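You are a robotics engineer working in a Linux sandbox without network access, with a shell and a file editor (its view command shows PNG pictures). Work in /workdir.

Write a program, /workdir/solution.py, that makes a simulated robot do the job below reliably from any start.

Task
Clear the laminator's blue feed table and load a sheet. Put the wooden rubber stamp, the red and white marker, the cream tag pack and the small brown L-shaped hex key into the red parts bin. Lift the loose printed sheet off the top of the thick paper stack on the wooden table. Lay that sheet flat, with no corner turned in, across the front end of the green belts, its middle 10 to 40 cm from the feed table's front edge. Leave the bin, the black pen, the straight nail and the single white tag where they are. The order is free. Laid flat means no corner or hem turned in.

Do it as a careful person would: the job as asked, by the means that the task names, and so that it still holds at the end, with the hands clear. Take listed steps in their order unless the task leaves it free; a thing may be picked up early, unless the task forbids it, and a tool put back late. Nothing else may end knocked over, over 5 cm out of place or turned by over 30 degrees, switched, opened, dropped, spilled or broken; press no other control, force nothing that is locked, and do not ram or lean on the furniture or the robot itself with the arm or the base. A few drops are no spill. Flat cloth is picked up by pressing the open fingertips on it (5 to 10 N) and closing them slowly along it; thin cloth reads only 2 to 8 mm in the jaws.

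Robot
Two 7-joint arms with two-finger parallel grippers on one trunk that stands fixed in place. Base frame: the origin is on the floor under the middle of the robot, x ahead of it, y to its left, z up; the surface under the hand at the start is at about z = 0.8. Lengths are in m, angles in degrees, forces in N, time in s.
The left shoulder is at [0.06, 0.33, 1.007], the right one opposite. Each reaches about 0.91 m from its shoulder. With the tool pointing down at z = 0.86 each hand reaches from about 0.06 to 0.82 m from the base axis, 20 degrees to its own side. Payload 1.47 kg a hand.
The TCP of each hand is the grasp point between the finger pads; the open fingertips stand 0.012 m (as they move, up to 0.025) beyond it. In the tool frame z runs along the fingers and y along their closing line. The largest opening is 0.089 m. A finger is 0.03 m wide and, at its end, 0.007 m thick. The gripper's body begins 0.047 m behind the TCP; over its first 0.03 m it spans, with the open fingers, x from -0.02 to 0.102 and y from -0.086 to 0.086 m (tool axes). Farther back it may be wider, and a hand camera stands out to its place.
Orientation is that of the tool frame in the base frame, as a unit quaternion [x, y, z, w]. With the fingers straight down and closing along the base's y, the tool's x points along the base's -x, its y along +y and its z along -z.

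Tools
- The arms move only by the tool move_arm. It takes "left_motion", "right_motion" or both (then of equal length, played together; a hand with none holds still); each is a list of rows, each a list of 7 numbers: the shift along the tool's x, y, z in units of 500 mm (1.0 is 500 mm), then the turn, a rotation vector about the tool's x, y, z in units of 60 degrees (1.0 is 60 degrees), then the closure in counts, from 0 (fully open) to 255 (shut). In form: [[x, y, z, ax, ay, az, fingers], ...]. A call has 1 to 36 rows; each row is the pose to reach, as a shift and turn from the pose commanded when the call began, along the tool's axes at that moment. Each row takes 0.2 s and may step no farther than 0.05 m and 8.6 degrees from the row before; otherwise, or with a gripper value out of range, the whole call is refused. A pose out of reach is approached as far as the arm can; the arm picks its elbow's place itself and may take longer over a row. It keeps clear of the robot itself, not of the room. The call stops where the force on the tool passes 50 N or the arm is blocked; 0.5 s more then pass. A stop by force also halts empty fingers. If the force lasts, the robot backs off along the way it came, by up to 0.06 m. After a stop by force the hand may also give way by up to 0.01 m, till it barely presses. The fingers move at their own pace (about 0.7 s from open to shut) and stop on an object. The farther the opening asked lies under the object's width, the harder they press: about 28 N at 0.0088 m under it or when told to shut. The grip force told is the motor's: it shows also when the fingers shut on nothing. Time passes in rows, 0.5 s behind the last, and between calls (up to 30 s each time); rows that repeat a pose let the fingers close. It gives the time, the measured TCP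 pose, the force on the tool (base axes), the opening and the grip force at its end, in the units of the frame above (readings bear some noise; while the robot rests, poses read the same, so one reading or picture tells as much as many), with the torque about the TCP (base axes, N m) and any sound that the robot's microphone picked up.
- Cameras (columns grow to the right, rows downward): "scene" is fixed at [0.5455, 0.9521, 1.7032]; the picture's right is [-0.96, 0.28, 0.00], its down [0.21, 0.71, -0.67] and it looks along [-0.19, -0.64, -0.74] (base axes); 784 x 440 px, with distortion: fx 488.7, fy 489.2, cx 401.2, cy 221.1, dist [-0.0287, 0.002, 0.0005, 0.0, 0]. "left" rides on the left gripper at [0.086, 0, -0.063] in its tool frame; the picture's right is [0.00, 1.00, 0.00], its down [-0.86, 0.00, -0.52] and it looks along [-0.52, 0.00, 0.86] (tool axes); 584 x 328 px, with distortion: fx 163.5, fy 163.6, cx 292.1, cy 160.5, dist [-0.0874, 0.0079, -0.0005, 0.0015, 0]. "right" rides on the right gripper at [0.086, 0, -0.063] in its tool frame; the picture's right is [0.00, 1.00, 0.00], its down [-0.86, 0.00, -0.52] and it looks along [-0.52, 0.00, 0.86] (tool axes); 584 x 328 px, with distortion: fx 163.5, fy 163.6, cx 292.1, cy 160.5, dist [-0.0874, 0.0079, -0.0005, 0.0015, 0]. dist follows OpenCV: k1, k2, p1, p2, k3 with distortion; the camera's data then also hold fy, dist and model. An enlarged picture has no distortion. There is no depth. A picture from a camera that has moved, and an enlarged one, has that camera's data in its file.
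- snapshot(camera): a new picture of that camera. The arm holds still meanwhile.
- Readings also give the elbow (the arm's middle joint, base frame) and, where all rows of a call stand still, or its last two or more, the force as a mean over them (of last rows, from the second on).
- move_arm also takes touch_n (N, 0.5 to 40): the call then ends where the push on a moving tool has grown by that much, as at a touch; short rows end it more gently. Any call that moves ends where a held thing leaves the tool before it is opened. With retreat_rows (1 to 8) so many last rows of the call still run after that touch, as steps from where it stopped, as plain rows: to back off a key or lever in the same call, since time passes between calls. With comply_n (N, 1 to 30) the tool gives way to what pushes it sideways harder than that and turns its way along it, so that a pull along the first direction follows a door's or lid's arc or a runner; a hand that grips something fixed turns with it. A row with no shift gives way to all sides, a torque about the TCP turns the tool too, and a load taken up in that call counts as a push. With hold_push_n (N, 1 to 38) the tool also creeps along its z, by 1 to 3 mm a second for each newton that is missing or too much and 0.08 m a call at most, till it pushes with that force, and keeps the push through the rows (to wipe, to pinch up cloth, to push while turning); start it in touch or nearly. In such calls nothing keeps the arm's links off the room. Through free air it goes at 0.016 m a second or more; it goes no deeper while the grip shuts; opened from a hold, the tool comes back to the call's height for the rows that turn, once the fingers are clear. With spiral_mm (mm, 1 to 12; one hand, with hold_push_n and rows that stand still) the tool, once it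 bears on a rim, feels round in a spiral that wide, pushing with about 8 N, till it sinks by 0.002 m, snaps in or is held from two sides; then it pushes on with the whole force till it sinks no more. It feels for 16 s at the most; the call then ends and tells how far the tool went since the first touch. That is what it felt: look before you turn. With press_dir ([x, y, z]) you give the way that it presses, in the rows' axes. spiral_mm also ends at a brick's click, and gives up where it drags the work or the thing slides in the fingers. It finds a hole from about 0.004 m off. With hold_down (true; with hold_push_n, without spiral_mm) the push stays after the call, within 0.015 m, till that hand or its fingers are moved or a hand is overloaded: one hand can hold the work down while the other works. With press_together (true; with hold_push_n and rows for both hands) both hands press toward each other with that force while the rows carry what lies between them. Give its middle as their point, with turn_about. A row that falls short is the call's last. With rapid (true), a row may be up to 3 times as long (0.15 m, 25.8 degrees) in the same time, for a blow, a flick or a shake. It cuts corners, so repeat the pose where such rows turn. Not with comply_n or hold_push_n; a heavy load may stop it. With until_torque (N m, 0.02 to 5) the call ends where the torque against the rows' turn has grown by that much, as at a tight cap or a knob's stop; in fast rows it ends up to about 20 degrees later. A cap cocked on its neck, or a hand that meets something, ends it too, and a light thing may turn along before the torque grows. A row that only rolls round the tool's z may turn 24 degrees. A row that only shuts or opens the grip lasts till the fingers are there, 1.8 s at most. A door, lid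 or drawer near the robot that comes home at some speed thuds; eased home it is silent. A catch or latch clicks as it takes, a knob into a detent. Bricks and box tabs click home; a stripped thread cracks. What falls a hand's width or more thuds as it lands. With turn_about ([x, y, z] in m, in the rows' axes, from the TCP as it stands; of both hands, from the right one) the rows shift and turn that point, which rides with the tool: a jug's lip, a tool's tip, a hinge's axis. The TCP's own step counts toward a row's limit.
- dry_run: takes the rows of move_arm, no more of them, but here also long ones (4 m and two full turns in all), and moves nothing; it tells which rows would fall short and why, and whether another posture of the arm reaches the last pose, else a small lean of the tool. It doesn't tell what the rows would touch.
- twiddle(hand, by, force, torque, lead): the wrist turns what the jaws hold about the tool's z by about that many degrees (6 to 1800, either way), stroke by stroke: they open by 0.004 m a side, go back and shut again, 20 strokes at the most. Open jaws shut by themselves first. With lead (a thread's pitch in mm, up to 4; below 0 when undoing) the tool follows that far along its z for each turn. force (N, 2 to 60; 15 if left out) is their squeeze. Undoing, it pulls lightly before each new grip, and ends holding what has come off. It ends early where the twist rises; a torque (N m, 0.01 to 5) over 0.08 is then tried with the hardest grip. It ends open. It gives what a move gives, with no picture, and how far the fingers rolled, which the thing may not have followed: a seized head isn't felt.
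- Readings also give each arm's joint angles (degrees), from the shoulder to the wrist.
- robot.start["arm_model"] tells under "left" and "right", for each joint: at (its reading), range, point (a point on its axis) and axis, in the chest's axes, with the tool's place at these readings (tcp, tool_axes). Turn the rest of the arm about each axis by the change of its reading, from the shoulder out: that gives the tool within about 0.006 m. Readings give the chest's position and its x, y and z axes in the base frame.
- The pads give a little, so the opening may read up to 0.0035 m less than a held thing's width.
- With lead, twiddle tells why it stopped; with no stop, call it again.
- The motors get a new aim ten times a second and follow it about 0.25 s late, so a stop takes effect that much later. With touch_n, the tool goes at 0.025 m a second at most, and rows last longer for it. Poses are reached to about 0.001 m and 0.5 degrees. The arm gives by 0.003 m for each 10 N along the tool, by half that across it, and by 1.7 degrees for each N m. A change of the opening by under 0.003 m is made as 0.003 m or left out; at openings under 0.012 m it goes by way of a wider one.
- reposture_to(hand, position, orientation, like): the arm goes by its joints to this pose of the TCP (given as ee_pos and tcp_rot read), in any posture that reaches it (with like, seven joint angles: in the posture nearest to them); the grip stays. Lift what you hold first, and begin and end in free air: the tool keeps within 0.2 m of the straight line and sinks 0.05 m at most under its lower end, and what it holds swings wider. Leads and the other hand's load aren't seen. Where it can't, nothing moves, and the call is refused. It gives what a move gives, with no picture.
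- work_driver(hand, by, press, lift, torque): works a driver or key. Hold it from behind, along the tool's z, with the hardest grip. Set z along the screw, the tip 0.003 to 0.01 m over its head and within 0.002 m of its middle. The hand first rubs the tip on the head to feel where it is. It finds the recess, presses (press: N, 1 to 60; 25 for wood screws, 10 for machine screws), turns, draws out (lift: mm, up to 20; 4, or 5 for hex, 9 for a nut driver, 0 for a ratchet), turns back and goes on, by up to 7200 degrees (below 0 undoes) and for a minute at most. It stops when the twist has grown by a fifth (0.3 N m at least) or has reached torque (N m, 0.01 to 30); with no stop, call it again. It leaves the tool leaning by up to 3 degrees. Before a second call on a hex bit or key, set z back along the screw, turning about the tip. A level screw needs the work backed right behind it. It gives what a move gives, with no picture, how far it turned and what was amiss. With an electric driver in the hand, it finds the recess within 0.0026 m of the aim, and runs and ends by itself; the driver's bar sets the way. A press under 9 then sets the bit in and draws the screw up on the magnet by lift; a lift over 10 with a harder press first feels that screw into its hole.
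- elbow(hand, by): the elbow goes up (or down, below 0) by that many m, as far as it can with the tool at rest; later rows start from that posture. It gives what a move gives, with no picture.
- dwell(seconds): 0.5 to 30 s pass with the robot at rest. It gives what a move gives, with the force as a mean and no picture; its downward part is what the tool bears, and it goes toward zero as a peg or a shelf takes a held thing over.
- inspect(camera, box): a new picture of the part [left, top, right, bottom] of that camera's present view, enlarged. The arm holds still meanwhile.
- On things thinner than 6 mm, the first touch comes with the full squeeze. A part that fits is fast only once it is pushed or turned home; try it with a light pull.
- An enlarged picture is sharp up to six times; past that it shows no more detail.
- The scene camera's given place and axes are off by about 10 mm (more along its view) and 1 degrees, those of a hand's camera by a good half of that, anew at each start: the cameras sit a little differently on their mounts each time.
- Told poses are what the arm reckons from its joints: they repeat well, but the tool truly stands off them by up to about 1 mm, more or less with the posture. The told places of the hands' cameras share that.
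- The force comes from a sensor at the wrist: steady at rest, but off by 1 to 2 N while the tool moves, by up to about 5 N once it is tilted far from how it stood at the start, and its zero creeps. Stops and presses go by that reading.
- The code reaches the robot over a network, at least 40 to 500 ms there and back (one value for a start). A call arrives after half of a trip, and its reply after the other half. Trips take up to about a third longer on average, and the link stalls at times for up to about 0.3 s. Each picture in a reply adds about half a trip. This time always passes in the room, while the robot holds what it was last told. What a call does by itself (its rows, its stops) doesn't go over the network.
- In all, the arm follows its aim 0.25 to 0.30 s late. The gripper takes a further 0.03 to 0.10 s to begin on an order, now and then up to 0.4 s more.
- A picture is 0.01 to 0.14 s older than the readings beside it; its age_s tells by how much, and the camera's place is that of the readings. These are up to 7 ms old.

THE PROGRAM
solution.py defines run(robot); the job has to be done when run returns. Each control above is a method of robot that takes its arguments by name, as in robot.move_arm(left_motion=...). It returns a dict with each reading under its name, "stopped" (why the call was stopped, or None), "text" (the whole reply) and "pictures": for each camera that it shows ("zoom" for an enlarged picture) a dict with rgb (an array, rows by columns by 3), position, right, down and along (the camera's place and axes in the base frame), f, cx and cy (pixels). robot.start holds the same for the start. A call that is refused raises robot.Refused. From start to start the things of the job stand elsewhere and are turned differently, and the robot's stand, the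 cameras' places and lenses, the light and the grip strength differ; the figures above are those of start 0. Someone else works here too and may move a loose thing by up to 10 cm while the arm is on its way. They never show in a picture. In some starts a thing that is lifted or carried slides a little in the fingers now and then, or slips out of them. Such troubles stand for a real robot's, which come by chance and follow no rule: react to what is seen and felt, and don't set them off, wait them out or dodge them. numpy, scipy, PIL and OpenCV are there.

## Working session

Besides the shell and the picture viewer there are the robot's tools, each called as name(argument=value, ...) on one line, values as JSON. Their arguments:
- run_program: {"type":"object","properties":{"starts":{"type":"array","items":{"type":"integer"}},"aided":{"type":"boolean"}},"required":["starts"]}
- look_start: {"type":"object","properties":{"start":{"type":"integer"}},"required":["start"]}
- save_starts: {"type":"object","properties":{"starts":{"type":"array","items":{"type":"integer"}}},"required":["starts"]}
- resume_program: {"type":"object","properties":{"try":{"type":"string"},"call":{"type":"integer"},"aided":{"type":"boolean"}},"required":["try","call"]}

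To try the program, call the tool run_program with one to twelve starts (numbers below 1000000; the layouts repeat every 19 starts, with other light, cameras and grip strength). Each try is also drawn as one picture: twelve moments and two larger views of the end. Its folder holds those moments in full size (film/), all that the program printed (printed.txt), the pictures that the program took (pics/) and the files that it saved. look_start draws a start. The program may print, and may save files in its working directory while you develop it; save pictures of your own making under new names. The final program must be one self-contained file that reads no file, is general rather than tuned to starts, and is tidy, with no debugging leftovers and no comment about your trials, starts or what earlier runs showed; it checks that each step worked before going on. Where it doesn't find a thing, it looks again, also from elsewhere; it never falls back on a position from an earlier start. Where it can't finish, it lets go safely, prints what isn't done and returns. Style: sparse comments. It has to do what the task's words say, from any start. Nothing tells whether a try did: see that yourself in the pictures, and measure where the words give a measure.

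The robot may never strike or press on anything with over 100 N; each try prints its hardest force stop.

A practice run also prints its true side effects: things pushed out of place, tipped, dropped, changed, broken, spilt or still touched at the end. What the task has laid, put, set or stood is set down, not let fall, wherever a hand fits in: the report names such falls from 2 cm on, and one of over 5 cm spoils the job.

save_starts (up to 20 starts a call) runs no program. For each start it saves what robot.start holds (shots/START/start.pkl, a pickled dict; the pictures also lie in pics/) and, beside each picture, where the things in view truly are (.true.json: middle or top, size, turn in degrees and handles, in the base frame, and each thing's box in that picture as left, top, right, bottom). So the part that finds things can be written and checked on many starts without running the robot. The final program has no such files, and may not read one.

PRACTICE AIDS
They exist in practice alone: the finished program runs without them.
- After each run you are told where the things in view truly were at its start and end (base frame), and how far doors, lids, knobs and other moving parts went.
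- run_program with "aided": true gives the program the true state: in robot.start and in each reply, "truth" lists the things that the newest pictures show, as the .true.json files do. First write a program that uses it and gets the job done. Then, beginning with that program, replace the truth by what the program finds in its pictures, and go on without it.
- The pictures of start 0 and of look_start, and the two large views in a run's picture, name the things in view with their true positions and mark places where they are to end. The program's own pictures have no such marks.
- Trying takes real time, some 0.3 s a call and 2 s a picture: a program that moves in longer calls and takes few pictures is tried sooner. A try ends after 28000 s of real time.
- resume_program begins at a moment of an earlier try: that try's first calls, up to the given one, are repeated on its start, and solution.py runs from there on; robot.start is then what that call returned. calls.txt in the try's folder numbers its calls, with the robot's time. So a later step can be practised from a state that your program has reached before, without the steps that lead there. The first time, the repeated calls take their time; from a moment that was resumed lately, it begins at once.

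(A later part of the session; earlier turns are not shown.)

```bash
cd /workdir && cat build.sh && wc -l src/*.py && cat src/a_head.py src/b_arm.py src/c_view.py
```

```text
#!/bin/bash
cd /workdir
if [ "$1" = final ]; then cat src/[a-z]_*.py | grep -v '#dbg$' > solution.py; else cat src/[a-z]_*.py > solution.py; fi
python3 -m pyflakes solution.py 2>/dev/null; python3 -c "import ast;ast.parse(open('/workdir/solution.py').read())"
   42 src/a_head.py
   78 src/b_arm.py
  149 src/c_view.py
  266 src/d_see.py
  113 src/e_plan.py
  260 src/f_job.py
    5 src/z_run.py
  913 total
"""Clears the laminator's feed table into the parts bin and lays the loose sheet across the belts."""
from dataclasses import dataclass

import cv2
import numpy as np
from scipy import ndimage as ndi
from scipy.optimize import differential_evolution, least_squares, minimize
from scipy.spatial.transform import Rotation as Rot

TABLE = 0.801
UP = np.array([0.0, 0.0, 1.0])
SHOULDER = {"left": np.array([0.06, 0.33, 1.007]), "right": np.array([0.06, -0.33, 1.007])}
OPEN = 0.089


class Trouble(Exception):
    """A step that cannot be carried out."""


def turn(axes, *degrees):
    angles = np.stack(np.broadcast_arrays(*degrees), -1)
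    matrices = Rot.from_euler(axes, angles.reshape(-1, len(axes)), degrees=True).as_matrix()
    return matrices.reshape(*angles.shape[:-1], 3, 3)


def wrap(angle, period=360.0):
    return (angle + period / 2) % period - period / 2


def facing(yaw, pitch=0.0):
    """Tool axes with the fingers down and the camera on the side `yaw`; pitch raises the camera."""
    return turn("ZXY", yaw, 180.0, pitch)


def heading(vector):
    return np.degrees(np.arctan2(vector[..., 1], vector[..., 0]))


def line(a, b, spacing=0.007):
    return np.linspace(a, b, int(np.linalg.norm(np.subtract(a, b)) / spacing) + 2)


# ---------------------------------------------------------------- arms

class Arm:
    """Moves one hand to poses given in the base frame."""

    def __init__(self, robot, side):
        self.robot, self.side = robot, side
        self.reply = robot.start
        self.width = OPEN
        self.p, self.R = self.measured()

    def read(self, name):
        return self.reply[f"{self.side}_{name}"]

    def measured(self):
        return np.array(self.read("ee_pos")), Rot.from_quat(self.read("tcp_rot")).as_matrix()

    def settle(self, p, R):
        """Takes (p, R) as the commanded pose if the hand got there, else the measured pose."""
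        q, S = self.measured()
        miss, twist = np.linalg.norm(q - p), np.degrees(Rot.from_matrix(R.T @ S).magnitude())
        stopped = self.reply["stopped"]
        self.p, self.R = (q, S) if stopped or miss > 0.003 or twist > 1.5 else (p, R)
        return not stopped and miss < 0.008 and twist < 3

    def rows(self, poses):
        count = int(np.clip(round(255 * (1 - self.width / OPEN)), 0, 255))
        return [[*(self.R.T @ (p - self.p) / 0.5).tolist(),
                 *(Rot.from_matrix(self.R.T @ R).as_rotvec(degrees=True) / 60).tolist(), count] for p, R in poses]

    def play(self, poses, **options):
        for i in range(0, len(poses), 36):
            part = poses[i:i + 36]
            self.reply = self.robot.move_arm(**{f"{self.side}_motion": self.rows(part)}, **options)
            if self.reply["stopped"]: print("   stop", self.side, self.reply["stopped"][:90], self.read("ee_pos"), self.read("wrist_force"), self.read("opening"))  #dbg
            if not self.settle(*part[-1]):
                if not self.reply["stopped"]: print("   short", part[-1][0], self.read("ee_pos"), self.read("joint angles"))  #dbg
                return False
        return True

    def steps(self, start, end, step):
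        """Poses along a straight line; the wrist rolls the way round that keeps off its limit."""
        (p0, R0), (p1, R1) = start, end
        swing = 0.0
        if max(R0[2, 2], R1[2, 2]) < -0.6:
            out = [heading(p - SHOULDER[self.side]) for p in (p0, p1)]
            yaw = [o + wrap(heading(R[:, 0]) - o) for o, R in zip(out, (R0, R1))]
            swing = yaw[1] - yaw[0] if Rot.from_matrix(R0.T @ R1).magnitude() > 0.6 else 0.0
        rest = Rot.from_matrix(R0.T @ turn("Z", -swing) @ R1).as_rotvec()
        angle = abs(swing) + np.degrees(np.linalg.norm(rest))
        n = int(max(np.linalg.norm(p1 - p0) / step, angle / min(8.0, 250 * step + 1))) + 1
        return [(p0 + (p1 - p0) * k, turn("Z", swing * k) @ R0 @ Rot.from_rotvec(rest * k).as_matrix())
                for k in np.arange(1, n + 1) / n]

    def follow(self, waypoints, step=0.04, **options):
        poses = [(self.p, self.R)]
        for p, R in waypoints:
            poses += self.steps(poses[-1], (np.asarray(p, float), R), step)
        return self.play(poses[1:] + poses[-1:], **options)

    def move(self, p, R=None, step=0.04, **options):
        return self.follow([(p, self.R if R is None else R)], step, **options)

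    def grip(self, width):
        """Sets the jaws and returns the opening that they reach."""
        self.width = width
        self.play([(self.p, self.R)] * 4)
        return self.read("opening")

    def reposture(self, p, R, like):
        try:
            self.reply = self.robot.reposture_to(hand=self.side, position=np.asarray(p, float).tolist(),
                                                 orientation=Rot.from_matrix(R).as_quat().tolist(), like=like)
        except self.robot.Refused:
            return self.move(p, R)
        return self.settle(np.asarray(p, float), R)


# ---------------------------------------------------------------- shapes

def block(x, y, z):
    return np.array([(a, b, c) for a in x for b in y for c in z], float)


def rod(start, end, radius):
    angle = np.linspace(0, 2 * np.pi, 12, endpoint=False)[:, None]
    axis = np.subtract(end, start) / np.linalg.norm(np.subtract(end, start))
    ring = radius * (np.cos(angle) * np.array([0, 1, 0]) + np.sin(angle) * np.cross(axis, [0, 1, 0]))
    return np.vstack([ring + start, ring + end])


def ball(centre, radius):
    k = np.arange(80) + 0.5
    z, angle = 1 - k / 40, 2.39996 * k
    return centre + radius * np.c_[np.sqrt(1 - z * z) * np.cos(angle), np.sqrt(1 - z * z) * np.sin(angle), z]


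def placed(points, pose):
    """Points of a thing at pose (x, y, z, turn)."""
    return points @ turn("Z", pose[3]).T + pose[:3]


def path(*corners, spacing=0.008):
    return np.vstack([line(a, b, spacing)[:-1] for a, b in zip(corners, corners[1:])] + [corners[-1]])


def fingertip(width):
    """How far the fingertips stand beyond the TCP at an opening."""
    return np.sqrt(0.055 ** 2 - (width / 2 - 0.009) ** 2) - 0.03


def hand_parts(width):
    """Points on the hand's edges in tool axes: both pads, both linkages, the body, then what lies out of view."""
    y, z = width / 2, fingertip(width)
    swing = np.arcsin((y - 0.009) / 0.055) + 0.485
    knee = np.array([0.009, 0.035 + 0.056 * np.sin(swing), 0.056 * np.cos(swing) - 0.091])
    root = (0.016, y + 0.014, z - 0.04)
    pad = path((0.016, y, z - 0.02), (0.016, y, z), (0.016, y + 0.007, z), (0.016, y + 0.013, z - 0.009), root)
    link = path((0.016, y, z - 0.04), root, knee + [0.003, -0.004, 0.005], knee, (0.009, 0.045, -0.075))
    body = path((0.024, 0.0, -0.047), (0.022, 0.048, -0.048), (0.028, 0.049, -0.08), spacing=0.012)
    rest = np.vstack([path((0.03, 0.049, -0.095), (0.036, 0.04, -0.15), (0.035, 0.035, -0.3), spacing=0.02) * [s, 1, 1]
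                      for s in (1, -1)]
                     + [path((-0.03, 0.02, -0.08), (-0.058, 0.02, -0.08), (-0.058, 0.02, -0.12), spacing=0.012),
                        path((0.035, 0.006, -0.108), (0.075, 0.014, -0.072), (0.097, 0.014, -0.058), (0.11, 0.014, -0.08))])

    def mirrored(points, axis):
        return np.vstack([points, points * (1 - 2 * np.eye(3)[axis])])

    fingers = [mirrored(part, 0) * [1, side, 1] for part in (pad, link) for side in (1, -1)]
    return fingers + [mirrored(mirrored(body, 0), 1), mirrored(rest, 1)]


# ---------------------------------------------------------------- pictures

class View:
    """A picture with its camera; `mount` is the camera's shift and turn from its told place."""

    def __init__(self, picture, mount=np.zeros(6)):
        self.rgb = picture["rgb"]
        self.h, self.w = self.rgb.shape[:2]
        self.focal = np.array([picture["f"], picture.get("fy", picture["f"])])
        self.centre = np.array([picture["cx"], picture["cy"]])
        self.dist = np.array(picture.get("dist", np.zeros(5)), float)
        axes = np.c_[picture["right"], picture["down"], picture["along"]]
        self.told = np.array(picture["position"], float), Rot.from_matrix(axes).as_matrix()
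        self.hand = []
        self.correct(mount)

    def correct(self, mount):
        p, R = self.told
        self.p, self.R = p + R @ mount[:3], R @ Rot.from_rotvec(mount[3:6]).as_matrix()

    def project(self, points):
        d = (np.asarray(points, float) - self.p) @ self.R
        depth = np.maximum(d[..., 2], 1e-3)
        x, y = (d[..., 0] / depth).clip(-9, 9), (d[..., 1] / depth).clip(-9, 9)
        k1, k2, p1, p2, _ = self.dist
        r2 = x * x + y * y
        gain = np.maximum(1 + k1 * r2 + k2 * r2 * r2, 0.6)
        u = x * gain + 2 * p1 * x * y + p2 * (r2 + 2 * x * x)
        v = y * gain + 2 * p2 * x * y + p1 * (r2 + 2 * y * y)
        return (np.stack([u, v], -1) * self.focal + self.centre).clip(-9000, 9000)

    def rays(self, pixels):
        flat = ((np.asarray(pixels, float) - self.centre) / self.focal).reshape(-1, 1, 2)
        flat = cv2.undistortPointsIter(flat, np.eye(3), self.dist, None, None, (3, 30, 1e-8)).reshape(-1, 2)
        return np.c_[flat, np.ones(len(flat))]

    def on_plane(self, pixels, z):
        d = self.rays(pixels) @ self.R.T
        return self.p + d * (z - self.p[2]) / np.minimum(d[:, 2:], -1e-3)

    def overhead(self, image, xs, ys, z):
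        """The image as seen from above on the plane z: rows run along x, columns along y."""
        uv = self.project(np.stack(np.broadcast_arrays(xs[:, None], ys, z), -1)).astype(np.float32)
        return cv2.remap(image.astype(np.float32), uv[..., 0], uv[..., 1], cv2.INTER_LINEAR)

    def box(self, points):
        uv = self.project(points)
        size = np.array([self.w - 1, self.h - 1])
        low = uv.min(0).clip(0, size - 20)
        return np.r_[low, uv.max(0).clip(low + 20, size)].tolist()

    def outline(self, pieces):
        """Mask of convex pieces, as (window of the picture, mask within it)."""
        if self.dist.any():
            pieces = [np.linspace(p[:, None], p, 7).reshape(-1, 3) if len(p) <= 8 else p for p in pieces]
        polygons = [self.project(piece) for piece in pieces]
        every, size = np.vstack(polygons), [self.w - 1, self.h - 1]
        low, high = np.floor(every.min(0)).clip(0, size).astype(int), np.ceil(every.max(0)).clip(0, size).astype(int) + 1
        mask = np.zeros((high - low)[::-1], np.uint8)
        for polygon in polygons:
            cv2.fillConvexPoly(mask, cv2.convexHull(np.round((polygon - low) * 16).astype(np.int32)), 1, cv2.LINE_8, 4)
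        return np.s_[low[1]:high[1], low[0]:high[0]], mask.astype(bool)

    def cover(self, pieces, margin):
        """Mask of convex pieces, grown by an angle in radians."""
        mask = np.zeros((self.h, self.w), np.uint8)
        if len(pieces):
            window, part = self.outline(pieces)
            mask[window] = part
        return cv2.dilate(mask, np.ones((2 * int(margin * self.focal[0] + 1) + 1,) * 2, np.uint8)).astype(bool)


class Eye:
    """The camera on a hand."""

    def __init__(self, arm):
        self.arm, self.mount, self.white = arm, np.zeros(6), np.ones(3, np.float32)
        self.lens = View(arm.robot.start["pictures"][arm.side])
        p, R = self.lens.told
        self.seat = arm.R.T @ (p - arm.p), arm.R.T @ R

    def look(self, points=None):
        """The whole view, or an enlarged part that holds the points."""
        arm = self.arm
        if points is None:
            picture = arm.robot.snapshot(camera=arm.side)["pictures"][arm.side]
        else:
            self.lens.told = arm.p + arm.R @ self.seat[0], arm.R @ self.seat[1]
            self.lens.correct(self.mount)
            picture = arm.robot.inspect(camera=arm.side, box=self.lens.box(points))["pictures"]["zoom"]
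        view = View(picture, self.mount)
        view.hand = [part @ arm.R.T + arm.p for part in hand_parts(arm.read("opening"))[:5]]
        return view
```

```bash
cd /workdir && cat src/d_see.py
```

```text
def colours(view, white):
    """Stores with a view its colour classes, given the colour of the bare table top."""
    rgb = cv2.GaussianBlur(view.rgb.astype(np.float32), (0, 0), 0.8) / white + 2
    R, G, B = np.moveaxis(rgb, -1, 0)
    r, b = R / G, B / G
    level = np.percentile(G, 90)
    red = ((r > 1.6) & (b > 0.7) | (r > 2.4)) & (R > 26)
    view.balanced, view.hidden = rgb, view.cover(view.hand, 0.02)
    view.classes = {
        "red": red,
        "wood": (r > 1.13) & (b < 0.73) & (R > 30) & ~red,
        "cream": (r > 0.95) & (r < 1.17) & (b > 0.7) & (b < 0.925) & (G > 0.5 * level),
        "white": (r > 0.88) & (r < 1.25) & (b > 0.925) & (b < 1.2) & (G > 0.4 * level),
    }
    view.votes = {name: np.where(view.hidden, 0, np.where(shown, 1, -1)).astype(np.int8)
                  for name, shown in view.classes.items()}
    return view


def blobs(mask, least):
    """Pixel lists (column, row) of a mask's patches, the largest first."""
    count, labels, stats, _ = cv2.connectedComponentsWithStats(mask.astype(np.uint8), connectivity=4)
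    order = [i for i in np.argsort(-stats[:, 4]) if i and stats[i, 4] >= least]
    return [np.argwhere(labels == i)[:, ::-1] for i in order[:6]]


# ---------------------------------------------------------------- feed table and camera mount

def blue(top):
    return (top[..., 2] > 1.7 * top[..., 0]) & (top[..., 2] > 1.2 * top[..., 1]) & (top[..., 2] > 40)


def rough_table(view):
    """Front edge (x) and middle (y) of the feed table from the front bar of its blue frame, or None."""
    xs, ys = np.arange(0.0, 0.7, 0.005), np.arange(-0.8, 1.0, 0.005)
    bars = blobs(ndi.binary_opening(blue(view.overhead(view.rgb, xs, ys, TABLE)), np.ones((2, 25))), 250)
    if not bars:
        return None
    y, x = ys[bars[0][:, 0]], xs[bars[0][:, 1]]
    return (np.percentile(x, 10), (y.min() + y.max()) / 2) if 0.7 < np.ptp(y) < 0.9 else None


def front_edge(views, front, middle):
    xs, ys = front + np.arange(-0.08, 0.08, 0.001), middle + np.arange(-0.15, 0.15, 0.005)
    bars = [blue(view.overhead(view.rgb, xs, ys, TABLE)) for view in views]
    edges = np.concatenate([xs[bar.argmax(0)][bar.sum(0) > 12] for bar in bars])
    return np.median(edges) if len(edges) else front


def table_white(views, front, middle):
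    xs, ys = front + np.arange(0.1, 0.45, 0.004), middle + np.arange(-0.3, 0.25, 0.004)
    top = np.concatenate([view.overhead(view.rgb, xs, ys, TABLE).reshape(-1, 3) for view in views])
    top = top[(top.max(1) < 245) & (top.min(1) > 0.7 * top.max(1)) & (top.min(1) > 20)]
    top = top[top[:, 1] > 0.6 * np.percentile(top[:, 1], 80)]
    return np.median(top / top[:, 1:2], 0).astype(np.float32)


def belt_points(view, white, front, middle):
    """Rays (camera axes) to points on the belts' centre lines, and the points' y."""
    xs, ys = front + np.arange(0.12, 0.7, 0.008), middle + np.arange(-0.33, 0.33, 0.001)
    shown = view.rgb / white * ~view.cover(view.hand, 0.06)[..., None]
    top = ndi.gaussian_filter1d(view.overhead(shown, xs, ys, TABLE), 1.2, axis=1)
    belts = (top[..., 0] < 0.96 * top[..., 1]) & (top[..., 0] < 0.6 * ndi.grey_closing(top[..., 0], (1, 65)))
    points = []
    for x, row, belt in zip(xs, top, belts):
        for span, in ndi.find_objects(ndi.label(belt)[0]):
            if not 36 < span.stop - span.start < 58 or span.start < 16 or span.stop > len(ys) - 17:
                continue
            dark, edges = np.median(row[span, 0]), []
            for end, way in ((span.start, -1), (span.stop - 1, 1)):
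                index = end + way * np.arange(-6, 15)
                bare, light = row[index[-4:]].mean(0), row[index, 0]
                half = (bare[0] + dark) / 2
                k = np.argmax(light > half)
                if k and bare.min() > 0.86 * bare.max() and bare[0] > 1.7 * dark:
                    edges.append(index[k - 1] + way * (half - light[k - 1]) / (light[k] - light[k - 1]))
            if len(edges) == 2:
                points.append([x, ys[0] + 0.001 * np.mean(edges), TABLE])
    points = np.reshape(points, (-1, 3))
    return (points - view.p) @ view.R, points[:, 1]


def calibrate(views, white, front, middle):
    """The camera mount that makes the belts straight and the same in all views, and the belts' middle."""
    rays, ys = zip(*[belt_points(view, white, front, middle) for view in views])
    order = np.sort(np.concatenate(ys))
    counts = np.searchsorted(order, order + 0.012) - np.searchsorted(order, order - 0.012)
    lines = []
    for y in order[np.argsort(-counts)][:np.count_nonzero(counts > 20)]:
        if all(abs(y - other) > 0.06 for other in lines):
            lines.append(y)
    if len(lines) < 3:
        raise Trouble("the belts are not clear enough to check the camera against")
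    nearest = [np.abs(y[:, None] - lines).argmin(1) for y in ys]

    def misfit(a):
        errors = [a[:3] / 0.006, a[3:6] / 0.01, a[6:7] / 0.05]
        for view, d, k in zip(views, rays, nearest):
            view.correct(a[:6])
            d = d @ view.R.T
            points = view.p + d * (TABLE - view.p[2]) / d[:, 2:]
            noise = 0.0005 + 0.5 * np.linalg.norm(points - view.p, axis=1) / view.focal[0]
            errors.append((points[:, 1] - a[7:][k] - a[6] * (points[:, 0] - front - 0.3)) / noise)
        return np.concatenate(errors)

    a = least_squares(misfit, np.r_[np.zeros(7), lines], loss="soft_l1", f_scale=0.5, x_scale=0.001).x
    misfit(a)
    return a[:6], (a[7:].min() + a[7:].max()) / 2 + 0.006 if 0.4 < np.ptp(a[7:]) < 0.46 else middle


# ---------------------------------------------------------------- things

@dataclass(eq=False)
class Shape:
    """A thing in one way of lying; its x runs along it and its z starts at its foot."""
    name: str
    parts: dict                     # convex pieces by colour
    bulk: list                      # boxes that hold it, as (x range, y range, top)
    anchor: tuple = (0, 0, 0)       # middle of the main patch of its first colour
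    grip: tuple = (0, 0)            # width between the jaws, and height of the gripped place
    along: tuple = (0, 0)           # stretch of its x where it may be gripped
    pitch: tuple = (-12, 35)
    round: bool = False

    def boxes(self, pose):
        return [placed(block(x, y, (0, top)), pose) for x, y, top in self.bulk]


def bin_shell():
    def slab(x, y, top):
        points = block(x, y, (0.0, top))
        points[:, :2] *= np.where(points[:, 2:] > 0, [0.94 + 0.06 * top / 0.126, 1], [0.94, 0.96])
        return points
    w, front, back = 0.075, -0.118, 0.115
    sides = [slab((s * w, s * (w - thick)), (front, end), 0.125)
             for s in (-1, 1) for thick, end in ((0.003, back), (0.011, front + 0.003))]
    return sides + [slab((-w, w), (back - 0.003, back), 0.125), slab((-w, w), (front, back - 0.003), 0.065)]


STAMP_PARTS = [block((-0.031, 0.031), (-0.0155, 0.0155), (0.002, 0.02)), rod((0, 0, 0.02), (0, 0, 0.05), 0.007),
               ball(np.array([0, 0, 0.062]), 0.0157)]
BIN = Shape("bin", {"red": bin_shell()}, [((-0.075, 0.075), (-0.118, 0.118), 0.126)], (0, 0, 0.08))
STAMP = Shape("stamp", {"wood": STAMP_PARTS},
              [((-0.031, 0.031), (-0.016, 0.016), 0.021), ((-0.015, 0.015), (-0.015, 0.015), 0.078)],
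              (0, 0, 0.033), (0.031, 0.062), round=True)
PACK = Shape("tag pack", {"cream": [block((-0.046, 0.046), (-0.0195, 0.0195), (0.036,))]},
             [((-0.046, 0.046), (-0.02, 0.02), 0.036)], (0, 0, 0.036), (0.039, 0.025), (-0.028, 0.028))
MARKER = Shape("marker", {"red": [rod((0.02, 0, 0.009), (0.067, 0, 0.009), 0.009),
                                  block((-0.067, -0.061), (-0.007, 0.007), (0.013,))],
                          "white": [rod((-0.057, 0, 0.009), (0.017, 0, 0.009), 0.008)]},
               [((-0.068, 0.068), (-0.01, 0.01), 0.018)], (0.044, 0, 0.009), (0.017, 0.009), (-0.025, 0.002), (-12, 30))
KEY = Shape("hex key", {}, [((-0.03, 0.029), (-0.012, 0.012), 0.003)], grip=(0.003, 0.002), along=(0.001, 0.01), pitch=(0, 0))


def agreement(views, shape, pose):
    """Sum of the votes under a shape's outline, and the mean vote of each piece that is in view."""
    pieces = [(colour, placed(piece, pose)) for colour, group in shape.parts.items() for piece in group]
    total = 0.0
    for view in views:
        for colour in shape.parts:
            window, mask = view.outline([piece for own, piece in pieces if own == colour])
            total += int(view.votes[colour][window][mask].sum()) * (0.2 if colour == "white" else 1.0)
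    return total


def likeness(views, shape, pose):
    """Mean vote under the worst-fitting piece of a shape; -1 if most of it is out of view."""
    means, seen = [], []
    for colour, pieces in shape.parts.items():
        for piece in pieces:
            parts = [view.outline([placed(piece, pose)]) for view in views]
            votes = np.concatenate([view.votes[colour][window][mask] for view, (window, mask) in zip(views, parts)])
            seen.append(np.count_nonzero(votes) > 25)
            means += [votes.sum() / np.count_nonzero(votes)] if seen[-1] else []
    return min(means) if np.mean(seen) > 0.6 else -1.0


def refine(views, shape, pose, reach=0.008, free_height=False):
    """Climbs to the pose of best agreement."""
    pose = np.array(pose, float)
    spin = np.degrees(1 / max(np.abs(np.vstack(pieces)[:, :2]).max() for pieces in shape.parts.values()))
    best = agreement(views, shape, pose)
    while reach > 0.0003:
        along, across = turn("Z", pose[3])[:, :2].T
        moves = [(*along, 0), (*across, 0), (0, 0, 0, spin), (*across * 0.6, spin), (*across * 0.6, -spin)]
        if free_height:
            sight = (views[0].p - pose[:3]) / np.linalg.norm(views[0].p - pose[:3])
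            moves += [(*UP, 0), (*sight, 0)]
        before = best
        for move in np.array(moves) * reach:
            for trial in (pose + move, pose - move):
                score = agreement(views, shape, trial)
                if score > best:
                    best, pose = score, trial
                    break
        if best == before:
            reach /= 2
    return pose, best


def find_shape(views, shape, allowed, height=TABLE):
    """Best pose of a shape whose middle passes the test `allowed`, and its agreement; or None."""
    spots, found = [], []
    for view in views:
        for pixels in blobs(ndi.binary_closing(view.votes[next(iter(shape.parts))] > 0, iterations=2), 80):
            spot = view.on_plane(pixels[::1 + len(pixels) // 300], height + shape.anchor[2]).mean(0)
            poses = [np.r_[spot - turn("Z", a) @ shape.anchor, a] for a in np.arange(-180.0, 180, 12)]
            poses = [pose for pose in poses if allowed(pose)]
            if not poses or any(np.linalg.norm(spot - other) < 0.008 for other in spots):
                continue
            spots.append(spot)
            scores = np.array([agreement(views, shape, pose) for pose in poses])
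            peaks = np.flatnonzero((scores >= np.roll(scores, 1)) & (scores >= np.roll(scores, -1)) & (scores > 0))
            found += [refine(views, shape, poses[k]) for k in peaks[np.argsort(-scores[peaks])][:3]]
    good = [(pose, score) for pose, score in found if allowed(pose) and likeness(views, shape, pose) > 0.15]
    return max(good, key=lambda item: item[1], default=None)


def key_trace(view, xs, ys, height, others):
    """Overhead map (0 to 1) of thin lines that are browner or darker than both their sides."""
    top = np.log(view.overhead(view.balanced, xs, ys, height + 0.002) + 4)
    disc = cv2.getStructuringElement(cv2.MORPH_ELLIPSE, (9, 9))
    tint = cv2.GaussianBlur(top[..., 0] - top[..., 1], (0, 0), 0.7)
    brown = cv2.morphologyEx(tint, cv2.MORPH_TOPHAT, disc) / 0.35
    dark = cv2.morphologyEx(top[..., 0], cv2.MORPH_BLACKHAT, disc) / 0.4 * (tint > -0.05)
    free = view.overhead(~view.cover(others, 0.002) & ~view.hidden, xs, ys, height + 0.002) > 0.99
    return ((np.maximum(brown, dark) - 0.15) / 0.85).clip(0, 1) * ndi.binary_erosion(free, iterations=2)


def find_key(views, area, others, allowed, height=TABLE):
    """Pose of the hex key (middle of its long leg, x toward the free end) and how well it fits; or None."""
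    xs, ys = np.arange(area[0], area[2], 0.001), np.arange(area[1], area[3], 0.001)
    grid = np.stack(np.meshgrid(xs, ys, indexing="ij"), -1)
    trace = np.max([key_trace(view, xs, ys, height, others) for view in views], 0) * allowed(grid)
    long = np.c_[np.linspace(-22, 24, 13), np.zeros(13)]
    short = np.c_[np.full(4, -27.0), np.linspace(6, 17, 4)]
    beside = np.vstack([long[2::2] + [0, 6], long[::2] - [0, 6], short[1:] + [6, 0], short - [6, 0],
                        [[35, 0], [40, 0], [-35, 0], [-27, -8], [-27, 27]]])
    pattern = np.vstack([long, short, beside])

    def score(values):
        legs = values[..., :13].mean(-1), values[..., 13:17].mean(-1)
        return 0.5 * np.minimum(*legs) + 0.35 * legs[0] + 0.15 * legs[1] - values[..., 17:].mean(-1)

    def offsets(angle, side):
        return (pattern * [1, side]) @ turn("Z", angle)[:2, :2].T

    spots = np.argwhere(trace > 0.3)
    if not len(spots):
        return None
    padded, best = np.pad(trace, 45), []
    for side in (1, -1):
        for angle in np.arange(-180.0, 180, 4):
            index = spots[:, None] + np.round(offsets(angle, side)).astype(int) + 45
            scores = score(padded[index[..., 0], index[..., 1]])
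            best.append((scores.max(), *spots[scores.argmax()], angle, side))
    quality, *start, side = max(best)
    if quality < 0.3:
        return None
    smooth = cv2.GaussianBlur(trace, (0, 0), 1.0)
    a = minimize(lambda a: -score(ndi.map_coordinates(smooth, (offsets(a[2], side) + a[:2]).T, order=1)), start,
                 method="Nelder-Mead", options={"initial_simplex": start + np.vstack([np.zeros(3), 2 * np.eye(3)])}).x
    find_key.trace = trace  #dbg
    return np.array([xs[0] + 0.001 * a[0], ys[0] + 0.001 * a[1], height, a[2]]), quality
```

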